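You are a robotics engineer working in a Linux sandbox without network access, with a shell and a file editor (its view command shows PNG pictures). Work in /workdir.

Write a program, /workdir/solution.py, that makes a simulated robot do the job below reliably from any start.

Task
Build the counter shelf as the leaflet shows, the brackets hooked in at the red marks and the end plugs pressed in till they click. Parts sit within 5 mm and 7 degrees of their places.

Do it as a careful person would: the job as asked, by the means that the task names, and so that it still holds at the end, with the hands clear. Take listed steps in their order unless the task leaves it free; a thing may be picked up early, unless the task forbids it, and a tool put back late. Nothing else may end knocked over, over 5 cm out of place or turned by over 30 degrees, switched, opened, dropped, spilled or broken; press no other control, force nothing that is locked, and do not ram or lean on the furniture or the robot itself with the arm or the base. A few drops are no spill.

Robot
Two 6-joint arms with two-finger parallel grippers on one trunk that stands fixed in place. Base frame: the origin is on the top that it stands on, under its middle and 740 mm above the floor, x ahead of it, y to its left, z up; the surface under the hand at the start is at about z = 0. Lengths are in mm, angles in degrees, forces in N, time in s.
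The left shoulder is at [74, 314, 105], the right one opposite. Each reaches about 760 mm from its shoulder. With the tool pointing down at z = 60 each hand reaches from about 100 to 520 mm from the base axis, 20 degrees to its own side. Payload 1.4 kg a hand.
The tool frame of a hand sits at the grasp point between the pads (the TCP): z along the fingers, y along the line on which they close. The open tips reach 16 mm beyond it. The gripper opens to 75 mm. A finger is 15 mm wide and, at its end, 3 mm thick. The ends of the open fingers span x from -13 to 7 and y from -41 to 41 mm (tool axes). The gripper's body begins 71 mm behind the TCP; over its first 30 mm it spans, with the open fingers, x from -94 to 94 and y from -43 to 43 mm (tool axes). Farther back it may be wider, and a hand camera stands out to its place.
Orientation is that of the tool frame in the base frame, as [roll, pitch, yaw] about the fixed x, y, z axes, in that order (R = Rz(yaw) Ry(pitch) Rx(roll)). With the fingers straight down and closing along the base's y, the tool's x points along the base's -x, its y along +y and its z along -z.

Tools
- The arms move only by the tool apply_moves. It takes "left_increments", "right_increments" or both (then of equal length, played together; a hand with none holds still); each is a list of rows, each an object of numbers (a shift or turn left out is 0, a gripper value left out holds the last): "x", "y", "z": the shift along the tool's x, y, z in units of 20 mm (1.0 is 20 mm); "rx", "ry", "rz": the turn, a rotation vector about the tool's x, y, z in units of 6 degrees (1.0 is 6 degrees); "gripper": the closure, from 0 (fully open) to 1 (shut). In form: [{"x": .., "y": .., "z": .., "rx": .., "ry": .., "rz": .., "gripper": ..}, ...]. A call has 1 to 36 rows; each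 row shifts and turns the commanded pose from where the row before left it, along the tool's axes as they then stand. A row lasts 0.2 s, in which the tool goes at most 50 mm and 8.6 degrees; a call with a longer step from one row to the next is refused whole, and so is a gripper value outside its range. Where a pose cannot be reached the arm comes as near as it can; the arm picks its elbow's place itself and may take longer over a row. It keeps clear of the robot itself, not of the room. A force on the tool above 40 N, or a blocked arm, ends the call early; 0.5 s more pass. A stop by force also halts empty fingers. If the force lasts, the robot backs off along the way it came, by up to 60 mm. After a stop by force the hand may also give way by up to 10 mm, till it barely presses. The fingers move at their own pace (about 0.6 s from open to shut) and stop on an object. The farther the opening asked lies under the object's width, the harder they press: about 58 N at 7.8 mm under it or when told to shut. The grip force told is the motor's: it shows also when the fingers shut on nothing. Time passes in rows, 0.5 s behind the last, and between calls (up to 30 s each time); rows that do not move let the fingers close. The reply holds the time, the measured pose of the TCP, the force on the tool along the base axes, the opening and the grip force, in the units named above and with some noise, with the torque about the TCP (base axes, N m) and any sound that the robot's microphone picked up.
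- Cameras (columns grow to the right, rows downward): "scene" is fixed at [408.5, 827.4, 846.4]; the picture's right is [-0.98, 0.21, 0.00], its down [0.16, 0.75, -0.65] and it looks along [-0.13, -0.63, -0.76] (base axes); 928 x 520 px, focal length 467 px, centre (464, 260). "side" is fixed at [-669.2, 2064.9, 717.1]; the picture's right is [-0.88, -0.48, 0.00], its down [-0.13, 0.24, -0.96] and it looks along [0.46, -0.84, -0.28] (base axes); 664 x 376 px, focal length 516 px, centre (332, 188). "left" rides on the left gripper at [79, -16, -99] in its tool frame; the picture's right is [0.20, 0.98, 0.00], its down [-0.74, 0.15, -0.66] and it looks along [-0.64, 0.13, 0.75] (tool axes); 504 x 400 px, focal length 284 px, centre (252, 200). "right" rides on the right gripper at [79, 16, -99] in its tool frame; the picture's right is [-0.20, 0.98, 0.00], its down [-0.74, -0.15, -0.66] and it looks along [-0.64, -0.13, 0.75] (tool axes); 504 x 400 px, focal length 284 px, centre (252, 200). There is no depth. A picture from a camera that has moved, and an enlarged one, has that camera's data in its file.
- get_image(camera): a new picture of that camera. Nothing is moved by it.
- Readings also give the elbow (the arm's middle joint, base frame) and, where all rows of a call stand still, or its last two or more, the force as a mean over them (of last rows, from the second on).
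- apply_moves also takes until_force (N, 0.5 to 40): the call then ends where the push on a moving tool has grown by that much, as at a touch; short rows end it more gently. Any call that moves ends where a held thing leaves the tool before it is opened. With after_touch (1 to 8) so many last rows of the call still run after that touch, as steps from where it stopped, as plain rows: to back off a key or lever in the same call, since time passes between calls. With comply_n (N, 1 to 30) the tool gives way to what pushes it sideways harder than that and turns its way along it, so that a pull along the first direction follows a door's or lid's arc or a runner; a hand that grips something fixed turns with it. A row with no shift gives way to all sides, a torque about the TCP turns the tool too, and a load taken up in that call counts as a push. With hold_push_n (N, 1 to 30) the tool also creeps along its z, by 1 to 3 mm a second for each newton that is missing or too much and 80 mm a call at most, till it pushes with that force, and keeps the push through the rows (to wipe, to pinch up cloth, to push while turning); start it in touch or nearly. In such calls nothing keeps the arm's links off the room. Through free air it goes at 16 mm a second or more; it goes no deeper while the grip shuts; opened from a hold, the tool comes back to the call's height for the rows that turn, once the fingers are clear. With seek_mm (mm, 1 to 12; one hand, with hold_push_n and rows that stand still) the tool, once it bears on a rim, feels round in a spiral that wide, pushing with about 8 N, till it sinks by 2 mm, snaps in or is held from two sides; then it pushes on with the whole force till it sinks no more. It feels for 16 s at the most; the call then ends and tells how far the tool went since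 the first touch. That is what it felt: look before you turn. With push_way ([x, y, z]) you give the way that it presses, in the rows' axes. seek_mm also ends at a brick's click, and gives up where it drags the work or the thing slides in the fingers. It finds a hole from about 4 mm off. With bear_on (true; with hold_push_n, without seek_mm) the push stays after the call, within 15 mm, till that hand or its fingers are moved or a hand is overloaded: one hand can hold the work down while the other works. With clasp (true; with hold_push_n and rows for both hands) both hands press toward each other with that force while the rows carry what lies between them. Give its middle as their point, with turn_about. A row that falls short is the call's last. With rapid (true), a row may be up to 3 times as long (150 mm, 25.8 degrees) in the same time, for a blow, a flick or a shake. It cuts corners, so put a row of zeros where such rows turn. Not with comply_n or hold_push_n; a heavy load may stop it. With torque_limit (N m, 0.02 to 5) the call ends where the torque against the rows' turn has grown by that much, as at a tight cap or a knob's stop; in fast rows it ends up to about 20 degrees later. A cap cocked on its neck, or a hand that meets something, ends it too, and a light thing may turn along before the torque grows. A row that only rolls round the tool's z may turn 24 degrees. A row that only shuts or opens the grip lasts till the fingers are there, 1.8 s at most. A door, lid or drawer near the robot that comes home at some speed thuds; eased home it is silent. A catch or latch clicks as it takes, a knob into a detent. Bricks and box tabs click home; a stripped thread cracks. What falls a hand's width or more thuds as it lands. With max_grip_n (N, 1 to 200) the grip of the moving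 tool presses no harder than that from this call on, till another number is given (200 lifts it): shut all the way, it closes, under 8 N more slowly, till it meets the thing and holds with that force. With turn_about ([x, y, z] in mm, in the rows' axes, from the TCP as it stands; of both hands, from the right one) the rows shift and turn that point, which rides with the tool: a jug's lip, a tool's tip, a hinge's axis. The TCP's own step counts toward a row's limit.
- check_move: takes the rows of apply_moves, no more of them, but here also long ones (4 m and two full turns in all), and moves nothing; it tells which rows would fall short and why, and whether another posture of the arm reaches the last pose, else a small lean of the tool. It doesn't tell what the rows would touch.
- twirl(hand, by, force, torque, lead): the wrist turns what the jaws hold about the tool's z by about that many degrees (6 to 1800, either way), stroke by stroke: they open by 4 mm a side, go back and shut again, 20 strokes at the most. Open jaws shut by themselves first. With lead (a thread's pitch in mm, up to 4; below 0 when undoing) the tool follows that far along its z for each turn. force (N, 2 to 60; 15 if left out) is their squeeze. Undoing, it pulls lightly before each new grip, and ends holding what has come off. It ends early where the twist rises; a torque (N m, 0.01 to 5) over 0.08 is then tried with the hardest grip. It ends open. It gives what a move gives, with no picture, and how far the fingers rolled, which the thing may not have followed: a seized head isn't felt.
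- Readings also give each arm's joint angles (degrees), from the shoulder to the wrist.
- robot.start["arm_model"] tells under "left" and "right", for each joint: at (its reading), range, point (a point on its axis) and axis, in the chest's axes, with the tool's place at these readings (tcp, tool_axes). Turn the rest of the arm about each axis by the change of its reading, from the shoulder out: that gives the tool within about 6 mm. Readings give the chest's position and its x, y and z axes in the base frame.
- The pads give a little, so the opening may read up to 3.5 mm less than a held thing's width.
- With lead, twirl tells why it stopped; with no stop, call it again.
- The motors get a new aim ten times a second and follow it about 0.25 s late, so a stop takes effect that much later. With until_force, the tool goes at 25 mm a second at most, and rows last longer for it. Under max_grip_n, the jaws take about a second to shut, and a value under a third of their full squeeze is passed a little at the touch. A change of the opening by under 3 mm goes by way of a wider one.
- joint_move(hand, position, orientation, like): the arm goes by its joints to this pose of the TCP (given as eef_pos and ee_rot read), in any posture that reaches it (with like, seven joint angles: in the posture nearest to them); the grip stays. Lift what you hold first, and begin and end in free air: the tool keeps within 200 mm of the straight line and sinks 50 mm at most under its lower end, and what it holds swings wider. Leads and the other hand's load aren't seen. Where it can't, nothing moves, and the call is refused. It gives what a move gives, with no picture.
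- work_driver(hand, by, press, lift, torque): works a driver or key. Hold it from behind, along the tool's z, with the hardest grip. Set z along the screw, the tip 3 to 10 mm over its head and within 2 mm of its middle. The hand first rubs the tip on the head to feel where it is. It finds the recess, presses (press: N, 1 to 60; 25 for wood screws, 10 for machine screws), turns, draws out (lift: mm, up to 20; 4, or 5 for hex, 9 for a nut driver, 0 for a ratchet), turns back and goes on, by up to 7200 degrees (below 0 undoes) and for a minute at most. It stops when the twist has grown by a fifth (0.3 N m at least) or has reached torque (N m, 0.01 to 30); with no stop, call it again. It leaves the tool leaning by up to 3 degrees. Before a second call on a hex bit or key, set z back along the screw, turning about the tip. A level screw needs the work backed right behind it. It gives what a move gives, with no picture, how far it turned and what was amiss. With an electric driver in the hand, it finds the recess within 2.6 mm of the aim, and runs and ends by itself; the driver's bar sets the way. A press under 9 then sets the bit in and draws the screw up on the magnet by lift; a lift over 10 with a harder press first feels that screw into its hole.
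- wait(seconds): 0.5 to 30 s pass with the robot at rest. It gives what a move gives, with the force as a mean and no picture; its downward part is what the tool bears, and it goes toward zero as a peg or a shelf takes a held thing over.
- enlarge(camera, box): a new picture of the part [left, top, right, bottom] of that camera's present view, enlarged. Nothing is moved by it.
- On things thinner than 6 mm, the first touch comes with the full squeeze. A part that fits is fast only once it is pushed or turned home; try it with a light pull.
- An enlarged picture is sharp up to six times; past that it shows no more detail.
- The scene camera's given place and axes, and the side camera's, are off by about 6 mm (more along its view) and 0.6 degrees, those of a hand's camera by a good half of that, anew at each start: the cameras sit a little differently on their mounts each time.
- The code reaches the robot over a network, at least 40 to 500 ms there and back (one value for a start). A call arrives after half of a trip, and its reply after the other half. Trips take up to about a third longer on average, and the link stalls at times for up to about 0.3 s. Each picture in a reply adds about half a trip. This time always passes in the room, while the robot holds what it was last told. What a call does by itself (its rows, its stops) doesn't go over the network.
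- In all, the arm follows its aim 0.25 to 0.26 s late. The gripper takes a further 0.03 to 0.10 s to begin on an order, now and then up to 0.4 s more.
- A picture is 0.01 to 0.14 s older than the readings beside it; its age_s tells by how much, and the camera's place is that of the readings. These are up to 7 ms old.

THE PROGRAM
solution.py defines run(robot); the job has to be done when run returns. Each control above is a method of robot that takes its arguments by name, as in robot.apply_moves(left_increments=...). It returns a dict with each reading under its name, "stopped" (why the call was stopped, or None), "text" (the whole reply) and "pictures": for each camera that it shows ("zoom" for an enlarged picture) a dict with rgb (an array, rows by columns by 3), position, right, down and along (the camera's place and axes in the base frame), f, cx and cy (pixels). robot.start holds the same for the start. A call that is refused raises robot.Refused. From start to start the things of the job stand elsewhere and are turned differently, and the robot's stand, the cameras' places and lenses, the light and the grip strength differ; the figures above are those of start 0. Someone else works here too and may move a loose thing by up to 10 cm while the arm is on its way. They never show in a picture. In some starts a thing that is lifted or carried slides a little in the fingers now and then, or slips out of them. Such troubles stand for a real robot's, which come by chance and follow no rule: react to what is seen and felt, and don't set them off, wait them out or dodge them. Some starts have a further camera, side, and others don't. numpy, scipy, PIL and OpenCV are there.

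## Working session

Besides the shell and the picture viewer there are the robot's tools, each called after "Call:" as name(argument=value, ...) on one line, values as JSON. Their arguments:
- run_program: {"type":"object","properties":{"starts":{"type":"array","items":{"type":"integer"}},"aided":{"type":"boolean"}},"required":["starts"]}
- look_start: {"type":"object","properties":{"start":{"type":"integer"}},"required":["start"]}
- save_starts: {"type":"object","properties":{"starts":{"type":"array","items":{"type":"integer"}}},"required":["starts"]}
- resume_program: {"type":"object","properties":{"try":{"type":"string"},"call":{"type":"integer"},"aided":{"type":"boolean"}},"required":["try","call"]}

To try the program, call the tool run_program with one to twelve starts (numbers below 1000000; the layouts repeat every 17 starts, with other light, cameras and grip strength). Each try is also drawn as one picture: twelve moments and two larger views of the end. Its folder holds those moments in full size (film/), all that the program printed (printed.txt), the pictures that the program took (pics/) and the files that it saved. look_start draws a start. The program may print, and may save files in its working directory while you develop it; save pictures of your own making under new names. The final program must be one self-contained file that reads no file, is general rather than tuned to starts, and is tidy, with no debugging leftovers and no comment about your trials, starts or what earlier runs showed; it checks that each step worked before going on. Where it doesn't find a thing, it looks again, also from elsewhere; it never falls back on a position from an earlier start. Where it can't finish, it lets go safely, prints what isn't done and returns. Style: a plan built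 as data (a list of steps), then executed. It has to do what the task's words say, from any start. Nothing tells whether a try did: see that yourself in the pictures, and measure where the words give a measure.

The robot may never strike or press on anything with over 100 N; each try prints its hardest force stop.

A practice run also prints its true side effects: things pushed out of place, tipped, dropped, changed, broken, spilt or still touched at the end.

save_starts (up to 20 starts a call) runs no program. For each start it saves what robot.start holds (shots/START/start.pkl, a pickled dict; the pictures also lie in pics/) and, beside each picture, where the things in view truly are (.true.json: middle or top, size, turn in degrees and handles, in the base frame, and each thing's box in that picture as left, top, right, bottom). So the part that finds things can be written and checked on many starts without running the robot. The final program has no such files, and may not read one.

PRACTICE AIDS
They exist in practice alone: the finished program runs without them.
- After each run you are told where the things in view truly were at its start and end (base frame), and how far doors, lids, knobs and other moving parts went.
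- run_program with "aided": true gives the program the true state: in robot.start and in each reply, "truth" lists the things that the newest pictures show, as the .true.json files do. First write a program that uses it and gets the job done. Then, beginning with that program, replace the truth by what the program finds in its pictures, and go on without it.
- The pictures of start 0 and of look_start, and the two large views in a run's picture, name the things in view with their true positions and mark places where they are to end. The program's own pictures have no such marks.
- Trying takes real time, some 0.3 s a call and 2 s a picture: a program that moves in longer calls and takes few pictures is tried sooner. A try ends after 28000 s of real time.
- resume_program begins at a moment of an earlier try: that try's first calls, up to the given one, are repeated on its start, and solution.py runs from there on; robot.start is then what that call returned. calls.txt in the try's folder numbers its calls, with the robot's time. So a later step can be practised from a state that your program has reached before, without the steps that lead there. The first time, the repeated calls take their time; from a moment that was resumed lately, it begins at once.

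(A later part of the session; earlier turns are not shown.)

```bash
cd /workdir; cat src/h_grasps.py; cat src/k_plan.py
```

```text
# ---------------------------------------------------------------------------
# Grasps: how a part can be held, and which holds suit a place
# ---------------------------------------------------------------------------

SPARE, BACK, LIFT = 18.0, 34.0, 40.0    # the extra opening, and how far the hand stands off and lifts
# pose: the tool in the part's frame; firmness: up to 1; rough: whether the pads may be askew to the part
Grasp = collections.namedtuple("Grasp", "pose width firmness rough", defaults=[1, False])


def flush_grasps(kind):
    """The holds with both pads flat on the part."""
    shape = SHAPES[kind]
    pad = grid(range(-29, 8, 2), 1, range(-15, 16, 2))
    pad = pad[TIPS[1].depth(pad) < 0]
    body = np.vstack([shell(PALM), grouped(np.array([[79, 0, -100, 30.0], [-44, 0, -120, 35]]))])
    for axis, width, points in PARTS[kind].grips:
        closing, across = np.eye(3)[axis], np.eye(3)[(axis + 1) % 3]
        G = np.array([frame(point, rot(angle * closing) @ across, flip * closing) @ shift(z=-6)
                      for point in points for angle in range(0, 360, 5 if shape.radius < 30 else 10) for flip in (1, -1)])
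        fingers = np.vstack([moved(shift(y=s * (width / 2 + 1.5)), shell(TIPS[s]))[0] for s in (-1, 1)])
        for T in G[(clearance(body, G, shape.planes) > 6) & (clearance(fingers, G, shape.planes) > 0.5)]:
            spots = [apply(T, pad * (1, s * (width / 2 - 0.7), 1)) for s in (-1, 1)]
            spots = min((p[shape.depth(p) < 0] for p in spots), key=len)
            if len(spots) >= 12:
                lever = norm(np.cross(spots.mean(0) - shape.centre, closing))
                yield T, width, min(1, len(spots) / 80) ** 0.5 - lever * PARTS[kind].weight / 400, False


def rough_grasps(kind, up):
    """Pinches on a part that lies flat. The pads may be askew to it, so it settles between them as it will."""
    half = (SHAPES[kind].corners @ up).max()
    for (axis, width, middle), flip, twist, lean, rock in itertools.product(
            PARTS[kind].flats, (1, -1), (0, -12, 12), range(-45, 46, 15), range(-24, 25, 8)):
        T = frame(middle, -up, rot(twist * up) @ np.multiply(flip, axis)) @ turn(x=rock) @ turn(y=lean) @ shift(z=-12)
        lowest = (apply(T, grid((-7, 7), (-width / 2 - SPARE / 2 - 3, width / 2 + SPARE / 2 + 3), 16)) @ up).min()
        overlap = 2 * half * np.cos(np.radians(rock)) - 1 - width * np.sin(np.radians(abs(rock)))
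        if overlap > 2.5:
            yield shift(*up * (4 - half - lowest)) @ T, width, overlap / 12 - 1.2 - (abs(lean) + 2 * abs(twist)) / 200, True


@functools.cache
def grasps(kind, up=None):
    """The holds on a kind of part, as arrays; with the rough ones if it lies flat with this direction of its own up."""
    return Grasp(*map(np.array, zip(*flush_grasps(kind), *(rough_grasps(kind, np.array(up)) if up else ()))))


def holds_on(part):
    thin = np.ptp(part.shape.corners, axis=0).argmin()
    flat = PARTS[part.name].flats and abs(part.pose[2, thin]) > 0.85 and part.parent is None
    return grasps(part.name, tuple(np.sign(part.pose[2, thin]) * np.eye(3)[thin])) if flat else grasps(part.name)


def some(holds, index):
    return Grasp(*(values[index] for values in holds))


def ease(arm, holds, stations, blockers):
    """For each hold, how easy the hardest station is, from 0 (impossible) to 1.

    A station is (the part's pose, the extra opening, how far the hand stands back).
    """
    q = np.array([arm.posture(T @ holds.pose @ shift(z=-back)) for T, _, back in stations])
    slack = arm.leeway(q).min(0)
    room = np.where(slack > 2.5, 25.0, 0)
    for postures, (_, spare, back) in zip(q, stations):
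        for width in np.unique(holds.width):
            part = np.nonzero((room > 1) & (holds.width == width))[0]
            if len(part):
                here = arm.room(postures[part], blockers, min(75, width + spare))
                room[part] = np.minimum(room[part], here - (2 if back == BACK else 0))
    return np.where(room > 1, 0.65 * np.minimum(1, np.sqrt(abs(room) / 12)) + 0.35 * np.minimum(1, slack / 14), 0)


def grip_stations(T, spare=SPARE):
    return [(T, spare, back) for back in (0, BACK / 2, BACK)]


def way_in(kind, place):
    """The part's poses on its way to its place."""
    return [place @ shift(*offset) for offset, _, _ in PARTS[kind].way]


def lift_stations(T, spare=SPARE):
    return grip_stations(T, spare) + [(shift(z=LIFT) @ T, 0, 0)]


def pick_ease(arm, holds, part):
    """For each hold: how easy it is to take, the tool's pose for that in the part's frame, and the extra opening.

    In a tight place the fingers open less, or come askew and let the part turn as they shut.
    """
    blockers = arm.world.blockers(arm, [part, *arm.other.bodies])
    best, entries, spares = np.zeros(len(holds.pose)), holds.pose.copy(), np.full(len(holds.pose), SPARE)
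    hinges = unit(np.cross(part.pose[2, :3], holds.pose[:, :3, 1]))
    for tilt, spare in ((0, SPARE), (0, 11), (10, 14), (-10, 14), (20, 16), (-20, 16), (30, SPARE), (-30, SPARE)):
        if best.max() < 0.6 and (not tilt or PARTS[part.name].weight < 1):
            poses = spun(holds.pose, np.c_[0 * hinges, tilt * hinges], np.zeros(3))
            easy = ease(arm, holds._replace(pose=poses), lift_stations(part.pose, spare), blockers)
            easy *= (1 - abs(tilt) / 100 - (SPARE - spare) / 50) * ~(holds.rough & bool(tilt))
            better = easy > best
            best[better], entries[better], spares[better] = easy[better], poses[better], spare
    return best, entries, spares


def place_ease(arm, holds, kind, place, without=()):
    """For each of the part's equal turns, and each hold."""
    blockers = arm.world.blockers(arm, [*without, *arm.other.bodies])
    places = [place @ turn(z=angle) for angle in PARTS[kind].turns]
    return np.array([ease(arm, holds, [(W, 0, 0) for W in way_in(kind, T)] + grip_stations(T), blockers) for T in places]) * ~holds.rough


def best_of(scores, count):
    """The indices of a varied lot of high scores."""
    order = np.argsort(-scores - 0.35 * RANDOM.random(len(scores)))
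    return order[scores[order] > 0][:count]


class Meetings:
    """Ways to pass a part from hand to hand in the air."""

    def __init__(self, world, part, holds):
        self.world, self.part, self.holds = world, part, holds
        self.blockers = solids([world.table, world.room, world.guard] + [b for b in world.things if b is not part])
        T = frame(RANDOM.uniform((120, -220, 170), (400, 220, 500), (5000, 3)), *RANDOM.standard_normal((2, 5000, 3)))
        T = T @ shift(*-part.centre)
        self.places = T[clearance(shell(part.shape), T, self.blockers, 60) > 55][:2000]

    def reach(self, arm, index):
        return np.array([arm.leeway(arm.posture(self.places @ G)) for G in self.holds.pose[index]])

    def rate(self, arm, own, others):
        """For the arm's holds against the other arm's: how well the two go together, from 0 to 1."""
        holds, common = self.holds, (self.reach(arm, own) > 10) * 1.0 @ (self.reach(arm.other, others) > 10).T
        room = np.zeros(common.shape)
        for row, k in enumerate(own):
            hand = solids(arm.hand_at(holds.pose[k], holds.width[k] + SPARE) + arm.hand_at(holds.pose[k], holds.width[k])[2:])
            for width in np.unique(holds.width[others]):
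                alike = (common[row] > 1) & (holds.width[others] == width)
                balls, G = arm.other.hand_balls(width + SPARE), holds.pose[others[alike]]
                room[row, alike] = clearance(balls, G, hand)
        return np.where(room > 7, 0.7 * np.sqrt(abs(room) / 25) + 0.3 * np.minimum(1, common / 25), 0)

    def place(self, arm, own, other):
        """Where the part can be while the arm and the other one have these holds, or None."""
        pair, holds = ((arm, own), (arm.other, other)), self.holds
        slack = np.minimum(*(self.reach(a, [k])[0] for a, k in pair))
        for T in self.places[best_of((slack > 7) * (np.minimum(slack, 25) / 25 + 1 - self.places[:, 2, 3] / 600), 25)]:
            postures = [a.posture(np.array([T @ holds.pose[k] @ shift(z=-b) for b in (0, BACK / 2, BACK, BACK + 15)])) for a, k in pair]
            if all(a.leeway(q).min() > 4 and a.room(q, self.blockers, holds.width[k] + SPARE).min() > 22
                   and a.apart(q, a.other.ghost(p[0], holds.width[j]), holds.width[k] + SPARE).min() > 6
                   and a.room(q, solids([Body("part", self.part.shape, T)]), hand=False).min() > 15
                   for (a, k), (_, j), q, p in zip(pair, pair[::-1], postures, postures[::-1])):
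                return T


# A leg of a part's journey: the arm takes it with a grasp, where it lies (at is None), from the other hand, or after
# it has been put down; entry and spare: the tool's pose and the extra opening before the fingers shut
Leg = collections.namedtuple("Leg", "arm grasp entry spare at rests", defaults=[SPARE, None, False])


class Journey:
    """Finds the best way to bring a part to a place: directly, by putting it down once, or from hand to hand."""

    def __init__(self, world, part, place):
        self.world, self.part, self.place = world, part, place
        holds, holder = holds_on(part), world.holder(part)
        if holder:
            own = (inv(part.local), holder.gap + 0.5, 1, holder.rough)
            holds = Grasp(*(np.concatenate([[value], rest]) for value, rest in zip(own, holds)))
        self.holds, self.starts, self.ends, self.turns, self.entries = holds, {}, {}, {}, {}
        site_y = world.find("plinth")[0].middle[1]
        for arm in world.arms:
            taking, *self.entries[arm] = pick_ease(arm, holds, part) if not holder else \
                ((np.arange(len(holds.pose)) == 0) * (arm is holder) * 1.0, holds.pose, 0 * holds.width + SPARE)
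            placing = place_ease(arm, holds, part.name, place, [part])
            crossing = np.clip(-arm.side * (place[1, 3] - site_y) / 200, 0, 0.5)
            self.starts[arm], self.ends[arm] = self.merit(taking), self.merit(1.5 * placing.max(0)) - crossing
            self.turns[arm] = np.array(PARTS[part.name].turns)[placing.argmax(0)]

    def merit(self, easy):
        return np.where(easy > 0, 1 + easy + 0.5 * self.holds.firmness + 0.08 * RANDOM.random(len(easy)), -99)

    def meetings(self):
        return Meetings(self.world, self.part, self.holds)

    def direct(self, arm):
        value = self.starts[arm] + self.ends[arm] + 8
        yield value.max(), [(arm, value.argmax())]

    def by_table(self, arm):
        """Only a plug stands well on the table."""
        first = best_of(self.starts[arm] * ~self.holds.rough, 12)
        if self.part.name != "plug" or not len(first):
            return
        places = np.array([shift(x, y, 10) @ turn(z=a) for x, y, a in RANDOM.uniform((120, -450, 0), (420, 450, 360), (700, 3))])
        others = solids([self.world.room] + [b for b in self.world.things if b is not self.part])
        places = places[clearance(shell(self.part.shape), places, others, 30) > 28]

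        def there(hand, index, values):
            holds = some(self.holds, np.tile(index, len(places)))
            holds = holds._replace(pose=np.repeat(places, len(index), 0) @ holds.pose)
            easy = ease(hand, holds, lift_stations(np.eye(4)), self.world.blockers(hand, [self.part, *hand.other.bodies]))
            easy = easy.reshape(len(places), -1)
            return np.where(easy > 0, easy + values[index], -99)

        before = there(arm, first, self.starts[arm])
        for taker in self.world.arms:
            steep = self.holds.pose[:, 2, 2] < -0.55
            last = best_of(self.ends[taker] * steep, 16)
            if len(last):
                after = there(taker, last, self.ends[taker])
                k = (before.max(1) + after.max(1)).argmax()
                yield before[k].max() + after[k].max() + 5.8, [(arm, first[before[k].argmax()]), (taker, last[after[k].argmax()], places[k], True)]

    def across(self, arm):
        first, last = best_of(self.starts[arm], 30), best_of(self.ends[arm.other], 50)
        if len(first) and len(last):
            rating = self.meetings.rate(arm, first, last)
            value = (self.starts[arm][first, None] + self.ends[arm.other][last] + rating + 5.8) * (rating > 0)
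            for i, j in zip(*np.unravel_index(best_of(value.ravel(), 12), value.shape)):
                at = self.meetings.place(arm, first[i], last[j])
                if at is not None:
                    yield value[i, j], [(arm, first[i]), (arm.other, last[j], at)]
                    return

    def there_and_back(self, arm):
        first, last = best_of(self.starts[arm], 20), best_of(self.ends[arm], 20)
        if len(first) and len(last):
            middle = best_of(0.3 * self.holds.firmness * ~self.holds.rough, 200)
            ratings = [self.meetings.rate(arm, own, middle) for own in (first, last)]
            before, after = (np.where(rating > 0, rating + value[:, None], -99)
                             for rating, value in zip(ratings, (self.starts[arm][first], self.ends[arm][last])))
            value = before.max(0) + after.max(0) + 0.5 * self.holds.firmness[middle] + 3.3
            for m in best_of(value, 12):
                i, j = first[before[:, m].argmax()], last[after[:, m].argmax()]
                at = [self.meetings.place(arm, k, middle[m]) for k in (i, j)]
                if at[0] is not None and at[1] is not None:
                    yield value[m], [(arm, i), (arm.other, middle[m], at[0]), (arm, j, at[1])]
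                    return

    def best(self):
        """Its merit (0 if there is none), its legs, and the place in the turn that suits."""
        value, legs = 0, None
        for way, enough in ((self.direct, 12), (self.by_table, 11), (self.across, 11), (self.there_and_back, 0)):
            value, legs = max([(value, legs)] + [found for arm in self.world.arms for found in way(arm)], key=lambda f: f[0])
            if value > enough:
                (arm, k), *later = legs
                plan = [Leg(arm, some(self.holds, k), *(values[k] for values in self.entries[arm]))]
                for arm, k, *rest in later:
                    plan.append(Leg(arm, some(self.holds, k), self.holds.pose[k], SPARE, *rest))
                return value, plan, self.place @ turn(z=self.turns[arm][k])
        return 0, None, None
# ---------------------------------------------------------------------------
# The plan
# ---------------------------------------------------------------------------

def in_the_way(world, part):
    """Whether a long part lies so close to another loose one that it had better go first."""
    others = [b for b in world.things if b.name in ("bracket", "board", "rail") and b.name != part.name and not world.is_built(b)]
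    return part.name in ("board", "rail") and bool(others) and clearance(shell(part.shape), part.pose, solids(others), 30.0)[0] < 26


def choose(world, step, place, built):
    """The loose part that is best brought to a place, and its journey."""
    world.set_wall()
    parts = [b for b in world.find(step.kind) if b not in built.values()]
    parts = [b for b in parts if world.holder(b)] or parts
    best = (0,)
    for part in sorted(parts, key=lambda b: norm(b.middle - place[:3, 3]) - 1000 * in_the_way(world, b)):
        if best[0] < 12.4:
            merit, legs, turned = Journey(world, part, place).best()
            merit += 1.5 * (merit > 0 and in_the_way(world, part))
            note(part.middle, merit, [leg.arm.name for leg in legs or []])
            best = max(best, (merit, part, legs, turned), key=lambda b: b[0])
    if best[0] <= 0:
        raise Failed(f"no way to bring a {step.kind} there")
    return best[1:]


def fit_part(world, step, built):
    """Brings a part to its place and puts it in, unless one sits there already."""
    supports = [built[name] for name in step.on]
    place = site(step, supports)
    for part in world.find(step.kind):
        if not world.holder(part) and is_seated(part, place):
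            world.belief.attach(part, bearer(supports))
            built[step.name] = part
            return
    part, legs, place = choose(world, step, place, built)
    if all(take(leg, part) for leg in legs):
        fitting = Fitting(legs[-1].arm, step, supports, place)
        fitting.run()
        built[step.name] = part
        if step.kind == "plug" and not any(fitting.press() for _ in range(3)):
            print(f"The {step.name} is in, but no click was heard.")
        for arm in (legs[-1].arm.other, legs[-1].arm):
            park(arm)


# on: the steps whose parts bear this one; offset: its place from them; spots: what to watch, from its place
Step = collections.namedtuple("Step", "name action kind on offset spots", defaults=[(), None, None])
FOOT, HOOKS, STEM = grid(0, 0, 56), grid(0, -5, -15), grid(0, 0, 5)
ENDS, PEGS = grid((-SOCKET_X, SOCKET_X), -10, 5), grid((-PEG_X, PEG_X), 0, 4)
PLAN = [
    Step("plinth", set_plinth, "plinth"),
    Step("left upright", fit_part, "upright", ["plinth"], (-SOCKET_X, SOCKET_Y, PLINTH_TOP), FOOT),
    Step("right upright", fit_part, "upright", ["plinth"], (SOCKET_X, SOCKET_Y, PLINTH_TOP), FOOT),
    Step("lower left bracket", fit_part, "bracket", ["left upright"], (0, -10, 102), HOOKS),
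    Step("lower right bracket", fit_part, "bracket", ["right upright"], (0, -10, 102), HOOKS),
    Step("lower board", fit_part, "board", ["lower left bracket", "lower right bracket"], (0, -50, 0), ENDS),
    Step("lower rail", fit_part, "rail", ["lower board"], (0, HOLE_Y, BOARD), PEGS),
    Step("upper left bracket", fit_part, "bracket", ["left upright"], (0, -10, 230), HOOKS),
    Step("upper right bracket", fit_part, "bracket", ["right upright"], (0, -10, 230), HOOKS),
    Step("upper board", fit_part, "board", ["upper left bracket", "upper right bracket"], (0, -50, 0), ENDS),
    Step("upper rail", fit_part, "rail", ["upper board"], (0, HOLE_Y, BOARD), PEGS),
    Step("left plug", fit_part, "plug", ["left upright"], (0, 0, 280), STEM),
    Step("right plug", fit_part, "plug", ["right upright"], (0, 0, 280), STEM),
]
ATTEMPTS = 10


def get_ready(world):
    """Lifts the hands clear, and finds how their cameras sit."""
    for arm in world.arms:
        world.play({arm: arm.paced([arm.q, arm.posture(shift(z=45) @ arm.hand.pose)])})
        found = world.find_fingers(arm)
        park(arm)
        arm.realign()
        if not found:
            world.find_fingers(arm)


def recover(world, lost=(), clear=False):
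    """After a mishap: frees the hands that hold nothing, or all of them, and gives the parts that must be sought."""
    lost = list(lost)
    world.call("wait", seconds=0.5)
    for arm in world.arms:
        part = arm.held
        if part and arm.empty():
            world.belief.attach(part, None)
            arm.held = None
            lost.append(part)
        elif part and clear:
            with contextlib.suppress(Failed):
                set_aside(arm)
                lost.append(part)
    lost = [part for part in set(lost) if part in world.things and not world.holder(part) and not world.is_built(part)]
    for arm in world.arms:
        with contextlib.suppress(Failed):
            if arm.shut and not arm.held:
                let_go(arm)
    for arm in world.arms * 2:
        with contextlib.suppress(Failed):
            if not arm.held:
                park(arm)
    for part in lost:
        world.remove(part)
    return lost


def do_step(world, step, built):
    """Tries a step till it is done. Gives whether it is."""
    lost = []
    for attempt in range(ATTEMPTS):
        note("=====", step.name, attempt)
        try:
            spare = [b for b in world.find(step.kind) if b not in built.values()]
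            if lost or not spare:
                Survey(world, lost).complete()
                lost = []
                for arm in world.arms:
                    park(arm)
            if any(b not in built.values() for b in world.find(step.kind)):
                step.action(world, step, built)
        except Failed as failure:
            note("FAILED", failure)
            lost = recover(world, failure.args if isinstance(failure, Lost) else (), clear=attempt % 3 == 2)
        if step.name in built:
            return True
    return False


def run(robot):
    world, built = World(robot), {}
    try:
        get_ready(world)
        all(do_step(world, step, built) for step in PLAN)
    except Failed as failure:
        print("Stopped:", failure)
    finally:
        recover(world, clear=True)
        undone = [step.name for step in PLAN if step.name not in built]
        print("Not done: " + ", ".join(undone) + "." if undone else "The shelf is built.")
```

```bash
cd /workdir; cat src/i_skills.py
```

```text
# ---------------------------------------------------------------------------
# Handling the parts
# ---------------------------------------------------------------------------

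def note(*words):
    pass


def park(arm):
    if arm.sweep(arm.q, arm.rest) > 40:
        arm.go(arm.rest)


def approach(arm, T):
    """Moves coarsely to near a pose; the other arm makes way if it must."""
    goal = arm.posture(arm.stand_off(T))
    if not arm.other.shut and arm.room(goal, solids(arm.other.bodies), load=arm.load(), enough=70)[0] < 65:
        park(arm.other)
        goal = arm.posture(arm.stand_off(T))
    try:
        arm.go(goal)
    except Failed:
        if arm.other.shut or arm.other.sweep(arm.other.q, arm.other.rest) < 40:
            raise
        park(arm.other)
        arm.go(goal)


def reach_for(leg, part):
    """Brings the open fingers round a part, by sight."""
    arm, world = leg.arm, leg.arm.world
    arm.set_gap(leg.grasp.width + leg.spare)
    approach(arm, part.pose @ leg.entry @ shift(z=-BACK))
    world.unsettle(part, 2)
    for attempt in range(3):
        if part not in world.look(arm, [part]):
            raise Lost(part)
        miss = difference(part.pose @ leg.entry @ shift(z=8 - BACK), arm.hand.pose)
        note("pre", miss)
        if attempt and norm(miss[:3]) < min(5, 0.28 * leg.spare):
            break
        arm.hover(part.pose @ leg.entry @ shift(z=8 - BACK), pace=4)
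    for attempt in range(3):
        miss = arm.hover(part.pose @ leg.entry)
        note("at", miss)
        if norm(miss[:3]) < 2.2 + 0.5 * attempt:
            break


def shut_on(leg, part):
    arm, grasp = leg.arm, leg.grasp
    if grasp.rough:
        arm.set_gap(grasp.width + 9)
        note("low", arm.glide(part.pose @ leg.entry @ shift(z=6), push=(0, 0, -1.5), strength=2, fade=6), arm.force)
    arm.set_gap(0)
    note("gap", arm.gap, grasp.width)
    if not -4 - 4 * grasp.rough < arm.gap - grasp.width < 2.5 + 8 * grasp.rough:
        arm.set_gap(grasp.width + leg.spare)
        let_go(arm)
        raise Lost(part)


def grip(leg, part):
    """Takes hold of a part. It then lies flat between the pads, about where it was."""
    arm, grasp, belief = leg.arm, leg.grasp, leg.arm.world.belief
    shut_on(leg, part)
    off = inv(part.pose @ leg.entry) @ arm.hand.pose
    belief.attach(part, arm.hand)
    part.local = inv(grasp.pose @ shift(off[0, 3], 0, off[2, 3]) @ turn(y=rotvec(off)[1]))
    spread = np.array((3, 2, 3, 9, 5, 8) if grasp.rough else (1.5, 0.2, 1.5, 0.3, 1.5, 0.3))
    belief.loosen(part, spread * (1 + norm(rotvec(inv(leg.entry) @ grasp.pose)) / 15), arm.hand.pose, keep=0)
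    arm.held, arm.rough = part, bool(grasp.rough)


def let_go(arm):
    arm.held = None
    if arm.shut:
        arm.set_gap(arm.gap + SPARE)
    note("back", arm.glide(arm.hand.pose @ shift(z=-BACK), pace=4, strength=2, fade=4))


def check_hold(arm):
    """Sees how the part lies in the fingers now."""
    if arm.empty():
        raise Lost(arm.held)
    arm.world.unsettle(arm.held, 3)
    before = arm.held.local
    arm.world.look(arm, [arm.held])
    note("slid", difference(inv(before), inv(arm.held.local)))


def pick(leg, part):
    arm = leg.arm
    reach_for(leg, part)
    grip(leg, part)
    note("lift", arm.glide(shift(z=LIFT) @ arm.hand.pose, pace=4, strength=2.2, fade=4))
    check_hold(arm)


def put_down(arm, T):
    part, belief = arm.held, arm.world.belief
    approach(arm, shift(z=15) @ T @ inv(part.local))
    check_hold(arm)
    arm.hover(shift(z=10) @ T @ inv(part.local))
    note("down", arm.glide(shift(z=-2) @ T @ inv(part.local), push=(0, 0, -1), pace=2))
    belief.attach(part, None)
    part.pose = shift(*part.pose[:2, 3] - T[:2, 3]) @ T
    belief.loosen(part, (3, 3, 0.5, 0.5, 0.5, 3), upright_axes(part), keep=0)
    let_go(arm)
    arm.world.look(arm, [part])


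def set_aside(arm):
    """Lays the part in a hand on a free spot of the table, as flat as the hand allows."""
    part, world, count = arm.held, arm.world, 4000
    lying = np.array(rests(part.name))[RANDOM.integers(part.name != "plug" and part.name != "board", len(rests(part.name)), count)]
    askew = RANDOM.standard_normal((count, 2)) * RANDOM.choice((0, 10, 40), (count, 1))
    x, y, yaw = RANDOM.uniform((130, -560, 0), (480, 560, 360), (count, 3)).T
    places = spun(spun(lying, np.column_stack([x, y, 0 * x, askew, 0 * x]), part.centre), np.outer(yaw, np.eye(6)[5]), part.centre)
    places[:, 2, 3] = -(places[:, 2, :3] @ part.shape.corners.T).min(1)
    room = clearance(shell(part.shape), places, solids([world.room] + [b for b in world.things if b is not part]), 40.0)
    holds = Grasp(places @ inv(part.local), np.full(count, arm.gap))
    easy = ease(arm, holds, lift_stations(np.eye(4)), world.blockers(arm, arm.other.bodies)) * (room > 15)
    if not easy.any():
        raise Failed(f"no room to put the {part.name} down")
    put_down(arm, places[np.where(easy > 0, 0.3 * easy + room / 80 - norm(askew) / 20, -99).argmax()])


def hand_over(leg, part):
    taker, giver = leg.arm, leg.arm.other
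    approach(giver, leg.at @ inv(part.local))
    check_hold(giver)
    note("offer", giver.hover(leg.at @ inv(part.local), pace=5, fade=6))
    reach_for(leg, part)
    grip(leg, part)
    giver.held = None
    taker.world.play({arm: arm.aim(arm.q)[None] for arm in (taker, giver)}, rapid=True)
    let_go(giver)
    check_hold(taker)
    park(giver)


def take(leg, part):
    """Does one leg of a journey. Gives whether the part then lies in the hand as planned."""
    note("leg", leg.arm.name, leg.grasp.pose[:3, 3], leg.grasp.pose[:3, 2], leg.grasp.pose[:3, 0], leg.grasp.width, leg.grasp.firmness, leg.spare, norm(rotvec(inv(leg.entry) @ leg.grasp.pose)))
    if leg.rests:
        put_down(leg.arm.world.holder(part), leg.at)
    if leg.at is not None and not leg.rests:
        hand_over(leg, part)
    elif not leg.arm.held:
        pick(leg, part)
    off = difference(inv(part.local), leg.grasp.pose)
    return norm(off[:3]) < 5 and norm(off[3:]) < 4


def site(step, supports):
    """Where a step's part belongs, from the parts that bear it."""
    T = supports[0].pose
    if len(supports) == 2:
        U = supports[1].pose
        up = T[:3, 2] + U[:3, 2]
        along = unit(U[:3, 3] - T[:3, 3])
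        T = frame((T[:3, 3] + U[:3, 3]) / 2, up - (up @ along) * along, np.cross(up, along))
    return T @ shift(*step.offset)


def bearer(supports):
    """The part that a fitted one goes along with."""
    return supports[0].chain()[0 if len(supports) == 1 else -1]


def is_seated(part, place):
    spec = PARTS[part.name]
    points = np.vstack([spec.keys, part.centre])
    return any(abs(apply(inv(place @ turn(z=angle)) @ part.pose, points) - points).max() < 4.8 for angle in spec.turns)


class Fitting:
    """Puts the part in a hand into its place, watched by all cameras that see it."""

    def __init__(self, arm, step, supports, place):
        self.arm, self.world, self.part, self.step, self.supports = arm, arm.world, arm.held, step, supports
        self.spec, self.turn = PARTS[step.kind], turn(z=180 * ((inv(site(step, supports)) @ place)[0, 0] < 0))
        self.eyes = [arm, arm.world]

    def goal(self, stage):
        return site(self.step, self.supports) @ self.turn @ shift(*self.spec.way[stage][0]) if stage is not None \
            else site(self.step, self.supports) @ self.turn

    def tool(self, stage):
        return self.goal(stage) @ inv(self.part.local)

    def miss(self, stage):
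        """How far the key points are from a stage of the way, along the part's axes."""
        return abs(apply(inv(self.goal(stage)) @ self.part.pose, self.spec.keys) - self.spec.keys).max(0)

    def spots(self):
        return apply(self.goal(None), self.step.spots)

    def look(self):
        bodies = [self.part, *self.supports]
        return [b for eye in self.eyes for b in self.world.look(eye, bodies, self.spots())]

    def doubt(self):
        """How unsure the key points are, each against the nearest part that is to bear it."""
        keys = self.spec.keys
        nearest = np.argmin([norm(apply(self.part.pose, keys) - b.middle) for b in self.supports], 0)
        return np.max([self.world.belief.spreads(self.part, self.supports[k], keys[nearest == k]) for k in set(nearest)], 0)

    def call_watcher(self):
        """Brings the other hand's camera to where it sees most."""
        arm, watcher, world = self.arm, self.arm.other, self.world
        ghosts = [b for k in range(len(self.spec.way)) for b in arm.ghost(arm.posture(self.tool(k)))] if arm.held else []
        ghosts += arm.ghost(arm.posture(self.tool(None) @ shift(z=-BACK)), 75) if arm.held else []
        if world.send_to(watcher, world.vantages(watcher, self.spots(), [self.part, *self.supports], ghosts)):
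            self.eyes = [watcher, arm, world]
        note("watcher", watcher in self.eyes)

    def line_up(self, offset):
        for attempt in range(7):
            self.arm.hover(self.goal(0) @ shift(*offset) @ inv(self.part.local), fade=10 if attempt < 3 else 16)
            if attempt < 2 or attempt % 2:
                self.look()
            miss = abs(apply(inv(self.goal(0) @ shift(*offset)) @ self.part.pose, self.spec.keys) - self.spec.keys).max(0)
            note("miss", miss, "doubt", self.doubt())
            if (miss < np.array(self.spec.slack) * (1 + 0.1 * attempt)).all():
                return

    def back_out(self, stage):
        for back in range(stage - 1, -1, -1):
            self.arm.glide(self.tool(back), pace=2, strength=2.3, fade=5)

    def push_in(self):
        """Follows the way. Where it is held up, it comes back out and gives False."""
        for stage, (_, push, near) in list(enumerate(self.spec.way))[1:]:
            with contextlib.suppress(Failed):
                self.arm.glide(self.tool(stage), push=self.goal(None)[:3, :3] @ push, pace=2, strength=2.3, fade=7)
            if self.arm.empty():
                raise Lost(self.part)
            self.world.unsettle(self.part, 1)
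            self.look()
            note("stage", stage, self.miss(stage), self.arm.force)
            if self.miss(stage).max() > near and not self.world.clicked:
                self.back_out(stage)
                return False
        return True

    def release(self):
        """Lets go, and gives whether the part stays in its place."""
        world, part = self.world, self.part
        world.belief.attach(part, bearer(self.supports))
        part.pose = blend(part.pose, self.goal(None), 0.5)
        let_go(self.arm)
        for again in (False, True):
            if again:
                self.call_watcher()
            world.belief.loosen(part, (1 + again, (1 + again) * 60 / (40 + part.shape.radius)), keep=0)
            seen = self.look()
            note("final", self.miss(None), difference(part.pose, self.goal(None)), part in seen)
            if part in seen and is_seated(part, self.goal(None)):
                return True
        world.belief.attach(part, None)
        if part not in seen:
            raise Lost(part)
        return False

    def press(self):
        """Presses on the part's top with shut fingers, ever harder till it has clicked."""
        arm, world, up = self.arm, self.world, self.goal(None)[:3, 2]
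        arm.set_gap(0)
        arm.shut = False
        tip = min(grid((-6, 6), 0, 15), key=lambda point: arm.hand.pose[:3, :3] @ point @ up)
        T = shift(*apply(self.part.pose, (0, 0, 14)) - apply(arm.hand.pose, tip)) @ arm.hand.pose
        arm.hover(shift(*9 * up) @ T)
        arm.glide(shift(*-2 * up) @ T, push=-2 * up, pace=2, strength=2, fade=4)
        q, sideways = arm.q, np.zeros(3)
        for force in (6, 10, 14, 18, 22, 26):
            if force < 15 or not world.clicked:
                world.play({arm: np.linspace(joints(arm.command), arm.aim(q, -force * up - sideways) + arm.bias, 5)[1:]}, rapid=True)
                sideways += 0.5 * ((arm.force @ up) * up - arm.force)
                note("press", force, arm.force, world.clicked)
        world.play({arm: np.linspace(joints(arm.command), arm.aim(q), 8)[1:]}, rapid=True)
        arm.glide(shift(*9 * up) @ T @ shift(z=-20), pace=4, strength=2, fade=4)
        return world.clicked

    def run(self):
        arm, world, part = self.arm, self.world, self.part
        world.clicked = False
        approach(arm, self.tool(0))
        check_hold(arm)
        for attempt in range(5):
            for body in self.supports + [part] * (attempt > 0):
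                world.unsettle(body, 0.7 + min(attempt, 2))
            self.look()
            note("first", self.miss(0), "doubt", self.doubt())
            if attempt or (self.doubt() > 0.4 * np.array(self.spec.slack)).any():
                self.call_watcher()
                self.look()
            self.line_up(RANDOM.standard_normal(3) * np.minimum(self.spec.slack, 1.5) * 0.25 * max(0, attempt - 1))
            if self.push_in():
                again = Leg(arm, Grasp(inv(part.local), arm.gap + 0.5), inv(part.local))
                if self.release():
                    return
                reach_for(again, part)
                grip(again, part)
                self.back_out(len(self.spec.way))
        raise Failed(f"the {self.step.name} doesn't go in")
```

```bash
cd /workdir; cat src/c_parts.py src/b_shapes.py; cat dev/h.py
```

```text
# ---------------------------------------------------------------------------
# The kit. In the finished shelf x runs along it, y to its back and z up
# ---------------------------------------------------------------------------

SOCKET_X, SOCKET_Y, PLINTH_TOP = 120.0, 55.0, 17.5
PEG_X, HOLE_Y, BOARD = 85.0, -38.0, 9.2


def plinth_shape():
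    pieces, marks = [(box(170, 85, (0, PLINTH_TOP)), WOOD, 1)], []
    for x in (-SOCKET_X, SOCKET_X):
        socket = layers((18.5, 15.35, PLINTH_TOP), (18.5, 15.35, 66.1), (17.4, 14.25, 68.6))
        pieces.append((socket + (x, SOCKET_Y, 0), GREY, 0))
        marks.append((patch(14.4, 11.4, (68.6, 68.6)) + (x, SOCKET_Y, 0), (0, 0, 1), None))
    return Shape(pieces, marks)


def upright_shape():
    """Its origin is the middle of its foot."""
    marks = [(patch(10.6, 7.6, (280, 280)), (0, 0, 1), None)]
    for s in (-1, 1):
        marks += [(patch((3.3 * s, 7.7 * s), (-10, -10), (z, z + 18)), (0, -1, 0), None) for z in range(62, 223, 32)]
        for z in (62, 190):
            marks += [(patch((8.1 * s, 13.1 * s), (-10, -10), (z, z + 50)), (0, -1, 0), RED),
                      (patch((13.1 * s, 13.1 * s), (-10, 4), (z, z + 50)), (s, 0, 0), RED)]
    return Shape([(layers((11.5, 8.5, 0), (13.1, 10, 3), (13.1, 10, 280)), GREY, 0)], marks)


def bracket_shape():
    """Its origin is the top of its heel."""
    pieces = [(prism((-6.8, 6.8), [(0, 0), (0, -48), (-12, -48), (-106, -14), (-106, 0)]), GREY, 0),
              (box(6.8, (-106, -100), (0, 6)), GREY, 0)]
    hook = [(3.7, -2), (8, -2), (9.5, -3.5), (9.5, -12.4), (8, -13.9), (5.2, -13.9), (3.7, -12.4)]
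    for z, x in itertools.product((0, -32), ((4.2, 6.8), (-6.8, -4.2))):
        pieces += [(box(x, (0, 3.7), (z - 8, z - 2)), GREY, 0), (prism(x, hook) + (0, 0, z), GREY, 0)]
    return Shape(pieces)


def board_shape():
    """Its origin is the middle of its underside."""
    pieces, marks = [(box(160, 48, (0, BOARD)), WOOD, 0.5)], []
    for s in (-1, 1):
        pieces.append((layers((4, (-28, 30), 0), (2, (-26, 28), -6)) + (106 * s, 0, 0), WOOD, 0))
        marks += [(ring(PEG_X * s, HOLE_Y, z, 4.2), (0, 0, z - 5), None) for z in (0, BOARD)]
    return Shape(pieces, marks)


def rail_shape():
    """Its origin is the middle of its underside."""
    pieces = [(box(120, 6, (0, 20)), GREEN, 1)]
    for x in (-PEG_X, PEG_X):
        pieces += [(np.vstack([ring(x, 0, 0, 3.2, 6), ring(x, 0, -4.5, 3.2, 6)]), GREEN, 0),
                   (np.vstack([ring(x, 0, -4.5, 3.2, 6), ring(x, 0, -8, 1.5, 6)]), GREEN, 0)]
    return Shape(pieces)


def plug_shape():
    """Its origin is the middle of its head's underside."""
    return Shape([(box(12.9, 9.9, (0, 14)), GREY, 1.5), (layers((9.5, 6.5, 0), (9.5, 6.5, -8), (8.3, 5.3, -10)), GREY, 0)])


def tray_shape(side):
    """Its y runs away from the robot; side is 1 for the left tray and -1 for the right one."""
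    boxes = [box(110, 170, (0, 8))]
    for s in (-1, 1):
        boxes += [box((107 * s, 110 * s), 170, (8, 15)), box(107, (167 * s, 170 * s), (8, 15)),
                  box((25 + 3.6 * s, 25 + 7.4 * s), (-80, 120), (8, 18)), box((-95, -61), (95 * s, 105 * s), (8, 18)),
                  box((78 + 5.5 * s, 78 + 9.3 * s), 60, (8, 30))]
        boxes += [box((-25 + 7.2 * s, -25 + 11 * s), (y - 53, y - 23), (8, 28)) for y in (0, 155)]
    boxes += [box((-34, -16), (y - 136, y - 124), (8, 41)) for y in (0, 155)]
    return Shape([(corners * (-side, 1, 1), GREY, 0.7) for corners in boxes])


def leaflet_shape():
    return Shape([(prism((-210, 210), [(-96.5, 0), (96.5, 0), (39, 265), (37, 265)]), GREY, 0)])


SHAPES = {"plinth": plinth_shape(), "upright": upright_shape(), "bracket": bracket_shape(), "board": board_shape(),
          "rail": rail_shape(), "plug": plug_shape(), "left tray": tray_shape(1), "right tray": tray_shape(-1),
          "leaflet": leaflet_shape()}


FIXTURES = ("plinth", "left tray", "right tray", "leaflet")


def grid(*ranges):
    return np.array(list(itertools.product(*map(np.atleast_1d, ranges))), float)


# weight: N; grips: (axis to close along, width, points for the pads); flats: (way to close along, width, middle) for
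# pinching it where it lies flat; turns: about z, those that leave it the same; keys: the points that must line up, to
# within slack; way: its offsets from its place, from free air on, each with the push (N) at its end and how near to it
# the keys must come
Part = collections.namedtuple("Part", "weight grips flats turns keys slack way", defaults=[(), (0,), None, None, None])
PARTS = {
    "plinth": Part(7, [(axis, width, grid((-SOCKET_X, SOCKET_X), SOCKET_Y, 52)) for axis, width in ((0, 37), (1, 30.7))]),
    "upright": Part(2.2, [(0, 26.2, grid(0, 0, range(80, 221, 20))), (1, 20, grid(0, 0, range(80, 221, 35)))], (), (0,),
                    grid((-13, 13), 0, (0, 30)), (1.5, 1.5, 7),
                    [((0, 0, 62), 0, 0), ((0, 0, 38), (0, 0, -0.5), 8), ((0, 0, 0), (0, 0, -4), 3.5)]),
    "bracket": Part(0.7, [(0, 13.6, grid(0, range(-96, -5, 10), (-6, -13))), (2, 48, grid((-7, 0, 7), (-7, -4), -24))],
                    [((0, 0.17, 0.98), 52.3 + 0.362 * y, (0, y, -26.2 - 0.181 * y)) for y in range(-90, -19, 10)], (0,),
                    grid(0, 9, (-8, -40)), (0.7, 3, 1.8),
                    [((0, -15, 9), 0, 0), ((0, 0, 9), (0, 1, 0), 4), ((0, 0, 0), (0, 0.5, -4), 3)]),
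    "board": Part(1.8, [(2, BOARD, np.vstack([grid(range(-75, 76, 25), (-34, -24, 24, 34), 4.6), grid((-145, 145), (-34, -15, 10), 4.6)]))], (), (0,),
                  grid((-120, 120), (-48, 48), 0), (2.5, 3, 5),
                  [((0, -7, 17), 0, 0), ((0, 0, 15), (0, 0.7, 0), 7), ((0, 0, 0), (0, 0.3, -2.5), 3.5)]),
    "rail": Part(0.5, [(1, 12, grid(range(-60, 61, 20), 0, (12, 15))), (2, 20, grid(range(-50, 51, 25), (-7, 0, 7), 10))],
                 [((0, 0, 1), 20, (x, 0, 10)) for x in (-55, 0, 55)], (0, 180),
                 grid((-PEG_X, PEG_X), 0, -8), (1.3, 1.3, 3.5),
                 [((0, 0, 14), 0, 0), ((0, 0, 0), (0, 0, -3), 2.5)]),
    "plug": Part(0.1, [(0, 25.8, grid(0, (-3, 0, 3), (9, 12, 15))), (1, 19.8, grid((-4, 0, 4), 0, (9, 12, 15))),
                       (0, 19, grid(0, 0, -13)), (1, 13, grid(0, 0, -13))], (), (0, 180),
                 grid((-8, 8), 0, -10), (1.1, 1.1, 3),
                 [((0, 0, 15), 0, 0), ((0, 0, 2), (0, 0, -2), 4)]),
}
# ---------------------------------------------------------------------------
# Shapes: unions of convex pieces, with their edges and colours
# ---------------------------------------------------------------------------

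GREY, WOOD, RED, GREEN = range(4)
PLANES = 10
SPACING = 1.5


def box(x, y, z):
    """A box from its three ranges; a single number is a half width."""
    return np.array(list(itertools.product(*[(-r, r) if np.isscalar(r) else r for r in (x, y, z)])), float)


def layers(*levels):
    """The convex piece through rectangles (x, y, height)."""
    return np.vstack([box(x, y, (z, z))[::2] for x, y, z in levels])


def prism(x, outline):
    """The convex piece with this outline in y and z, over a range of x."""
    return np.array([(a, y, z) for a in x for y, z in outline], float)


def ring(x, y, z, radius, corners=8):
    a = (np.arange(corners) + 0.5) * 2 * np.pi / corners
    return np.column_stack([x + radius * np.cos(a), y + radius * np.sin(a), np.full(corners, z)])


def patch(x, y, z):
    """The outline of a rectangle; one of its three ranges is (v, v)."""
    corners = np.unique(box(x, y, z), axis=0)
    return corners[[0, 1, 3, 2]]


def bounding_planes(hull):
    """The faces of a convex piece, and further planes that touch it along its sharpest edges."""
    faces = hull.equations
    a, b = np.repeat(faces, 3, 0), faces[hull.neighbors.ravel()]
    blunt = (a + b) / norm((a + b)[:, :3])[:, None]
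    planes = np.vstack([faces, blunt[np.argsort((a * b)[:, :3].sum(1))]])
    first = np.sort(np.unique(planes.round(4) + 0.0, axis=0, return_index=True)[1])
    return planes[first[:PLANES]]


class Shape:
    """pieces: (corners, colour, bevel); marks: (outline, normal, colour inside or None)."""

    def __init__(self, pieces, marks=(), creased=True):
        self.pieces, self.marks, self.creased = pieces, marks, creased
        self.corners = np.vstack([p[0] for p in pieces])
        self.centre = (self.corners.min(0) + self.corners.max(0)) / 2
        self.radius = norm(self.corners - self.centre).max()
        hulls = [ConvexHull(p[0]) for p in pieces]
        self.planes = np.array([bounding_planes(hull) for hull in hulls])
        self.balls = np.array([[*p[0].mean(0), norm(p[0] - p[0].mean(0)).max()] for p in pieces])
        self._sample_edges(pieces, hulls, marks)
        self._sample_faces(pieces, hulls, marks)

    def depth(self, points):
        """How far the points lie outside; never more than the true distance."""
        return (points @ self.planes[:, :, :3].transpose(0, 2, 1) + self.planes[:, None, :, 3]).max(2).min(0)

    def _sample_edges(self, pieces, hulls, marks):
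        edges = []
        for (corners, _, bevel), hull in zip(pieces, hulls):
            for face, others in enumerate(hull.neighbors):
                for corner, other in enumerate(others):
                    n1, n2 = hull.equations[[face, other], :3]
                    if face < other and n1 @ n2 < 0.999:
                        a, b = corners[np.delete(hull.simplices[face], corner)]
                        edges.append((a, b, n1, n2, bevel, False))
        for outline, normal, _ in marks:
            edges += [(a, b, unit(normal), unit(normal), 0, True) for a, b in zip(outline, np.roll(outline, 1, 0))]
        rows = []
        for number, (a, b, n1, n2, bevel, marked) in enumerate(edges):
            length = norm(b - a)
            count = max(1, int((length - 2 * bevel) / SPACING))
            at = (bevel + (np.arange(count) + 0.5) / count * (length - 2 * bevel)) / length
            same = [*unit(b - a), *n1, *n2, bevel, marked, number, length]
            rows.append(np.column_stack([a + at[:, None] * (b - a), np.tile(same, (count, 1))]))
        rows = np.vstack(rows)
        point, way, n1 = rows[:, :3], rows[:, 3:6], rows[:, 6:9]
        inside = sum(self.depth(point + 0.12 * (np.cos(a) * n1 + np.sin(a) * np.cross(way, n1))) < 0
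                     for a in (np.arange(24) + 0.5) * np.pi / 12)
        rows = rows[(rows[:, 13] > 0) | ((inside != 12) & (inside < 23))]
        self.point, self.way, self.n1, self.n2 = (rows[:, k:k + 3] for k in (0, 3, 6, 9))
        self.bevel, self.edge, self.length = rows[:, 12], rows[:, 14].astype(int), rows[:, 15]

    def _sample_faces(self, pieces, hulls, marks):
        random = np.random.default_rng(0)
        rows = []
        for (corners, colour, _), hull in zip(pieces, hulls):
            a, b, c = corners[hull.simplices].transpose(1, 0, 2)
            area = norm(np.cross(b - a, c - a))
            count = int(np.clip(hull.area / 12, 20, 500))
            face = random.choice(len(area), count, p=area / area.sum())
            mix = random.dirichlet((1.5, 1.5, 1.5), count)
            point = np.einsum("ij,ijk->ik", mix, corners[hull.simplices[face]])
            rows.append(np.column_stack([point, hull.equations[face, :3], np.full(count, colour)]))
        rows = np.vstack(rows)
        rows = rows[self.depth(rows[:, :3] + 0.3 * rows[:, 3:6]) > 0]
        for outline, _, colour in marks:
            if colour is not None:
                rows[((rows[:, :3] > outline.min(0) - 0.3) & (rows[:, :3] < outline.max(0) + 0.3)).all(1), 6] = colour
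        rows = rows[random.permutation(len(rows))]
        self.skin, self.skin_normal, self.skin_colour = rows[:, :3], rows[:, 3:6], rows[:, 6].astype(int)


# dev harness: builds prog from src, logs to log.txt, saves overlays and checkpoints
import os
os.environ['OMP_NUM_THREADS']='1'
import sys,json,pickle,time,glob,traceback,types
prog=types.ModuleType('prog');sys.modules['prog']=prog
for _f in sorted(glob.glob('/workdir/src/[a-y]_*.py')): exec(compile(open(_f).read(),_f,'exec'),prog.__dict__)
globals().update({k:v for k,v in prog.__dict__.items() if not k.startswith('__')})
cv2.setNumThreads(1)
_l=open('/workdir/dev/lib.py').read();exec(_l[_l.index('np.set_print'):])
START=int(os.getcwd().split('start')[-1]) if 'start' in os.getcwd() else 0
LOG=open('log.txt','a',buffering=1);TXT=open('text.txt','a',buffering=1);TRU=open('truth.txt','a',buffering=1);ST=dict(calls=0,clock=0,pic=0,cpu=time.process_time())
def fmt(w):
    if isinstance(w,(float,np.floating)): return f'{w:.2f}'
    if isinstance(w,np.ndarray): return '['+' '.join(f'{v:.1f}' for v in w.ravel())+']'
    return str(w)
def note(*w): print(f"{ST['clock']:5.0f} c{ST['calls']}",*map(fmt,w),file=LOG)
prog.note=note
class Proxy:
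    def __init__(s,r): s.r=r;s.start=r.start;s.Refused=r.Refused;s.last=r.start
    def __getattr__(s,n):
        def f(**k):
            ST['calls']+=1;r=getattr(s.r,n)(**k);ST['clock']=r.get('clock',ST['clock']);s.last=r
            print(ST['calls'],n,r['text'].replace('\n',' | '),file=TXT)
            if 'out of reach' in r['text'] or (n=='check_move' and 'short' in r['text'] and not globals().get('re')): note('REACH',n,[l[:200] for l in r['text'].split('\n') if 'reach' in l or 'short' in l])
            if 'truth' in r: print(ST['calls'],json.dumps([(t['name'],t.get('centre'),t.get('yaw'),t.get('tilt')) for t in r['truth']]),file=TRU)
            if r.get('stopped'): note('STOPPED',n,r['stopped'])
            for ln in r['text'].split('\n'):
                if any(w in ln.lower() for w in('click','thud','sound','crack')): note('SOUND',ln[:150])
            return r
        return f
_fit=Belief.fit;SEEN=[]
def fit(self,view,bodies,*a,**k):
    o=_fit(self,view,bodies,*a,**k);SEEN.extend(o);return o
Belief.fit=fit
def overlay(view,outl,tag=''):
    ST['pic']+=1;im=draw(view,outl);os.makedirs('o',exist_ok=True)
    cv2.imwrite(f"o/{ST['pic']:03}r.jpg",view.rgb[:,:,::-1].astype(np.uint8),[1,96]);pickle.dump(dict(f=view.f,c=view.centre,C=view.camera.pose,b=[(o.body.name,o.body.pose) for o in outl]),open(f"o/{ST['pic']:03}.pkl",'wb'))
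    cv2.putText(im,f"{ST['pic']} {view.camera.name} {tag}",(4,14),0,.5,(255,255,0),1);cv2.imwrite(f"o/{ST['pic']:03}.jpg",im[:,:,::-1],[1,90])
_dig=World.digest
def digest(self,eye,view,wanted=(),*a,**k):
    SEEN.clear();t=time.process_time();seen=_dig(self,eye,view,wanted,*a,**k);overlay(view,SEEN)
    note(f"  pic{ST['pic']}",view.camera.name,f'{time.process_time()-t:.1f}s',' '.join(f"{'*' if o.body in wanted else ''}{o.body.name[:3]}{support([o]):.1f}" for o in SEEN),*['MISS '+b.name for b in wanted if b not in seen])
    return seen
World.digest=digest
_play=World.play;REC=[]
def play(self,aims,**k):
    try: _play(self,aims,**k)
    finally:
        for a,x in aims.items():
            REC.append((ST['calls'],a.name,a.held and a.held.name,bool(k.get('rapid')),x[-1],a.motors,a.force,a.held and a.held.local))
            note('    mv',a.name[0],len(x),'lag',a.motors-x[-1],'F',a.force)
World.play=play
NAMED={**{('S',k):v for k,v in SHAPES.items()},**{('F',k):v for k,v in FINGERS.items()},('P',0):PALM};IDS={id(v):k for k,v in NAMED.items()}
def save(name,*state):
    class P(pickle.Pickler):
        def persistent_id(s,o): return ('R',0) if isinstance(o,Proxy) else IDS.get(id(o))
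    P(open(f'ck_{name}.pkl','wb')).dump((dict(ST),state));note('CHECKPOINT',name,'cpu',time.process_time()-ST['cpu'])
def restore(path,robot):
    class U(pickle.Unpickler):
        def persistent_load(s,k): return robot if k==('R',0) else NAMED[k]
    st,state=U(open(path,'rb')).load();st.pop('cpu');ST.update(st);return state
_step=prog.do_step
def do_step(W,step,built):
    save(PLAN.index(step),W,built);return _step(W,step,built)
prog.do_step=do_step
_rec=prog.recover
def recover(W,*a,**k):
    e=sys.exc_info()[1]
    if e: note('   why',type(e).__name__,[getattr(x,'name','') for x in e.args],[f.name for f in traceback.extract_tb(e.__traceback__)][1:])
    return _rec(W,*a,**k)
prog.recover=recover
def compare(W):
    tb=truth_bodies(json.load(open(f'/workdir/shots/truth{START%17}.json')));out=[]
    for b in W.things:
        o=min([t for t in tb if t.name==b.name] or [b],key=lambda t:norm(t.middle-b.middle))
        out.append(f"{b.name[:3]}{norm(o.middle-b.middle):.0f}/{min(norm(rotvec(inv(o.pose@turn(z=a))@b.pose)) for a in (PARTS[b.name].turns if b.name in PARTS else (0,))):.0f}")
    note('COMPARE',*out)
_comp=Survey.complete
def complete(S,*a,**k):
    t=time.process_time();r=_comp(S,*a,**k);note('SURVEY rounds',S.round+1,'missing',S.missing(),'cpu',time.process_time()-t)
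    if not S.lost: compare(S.world)
    return r
Survey.complete=complete
def resume(robot,path):
    W,built=restore(path,robot)
    try: all(do_step(W,s,built) for s in PLAN if s.name not in built)
    finally: recover(W,clear=True)
def main(robot): prog.run(robot)
def run(robot):
    try: main(Proxy(robot))
    except Exception: note(traceback.format_exc())
    import resource
    pickle.dump(REC,open('rec.pkl','wb'));note('END cpu',time.process_time()-ST['cpu'],'MB',resource.getrusage(0).ru_maxrss//1024)
```

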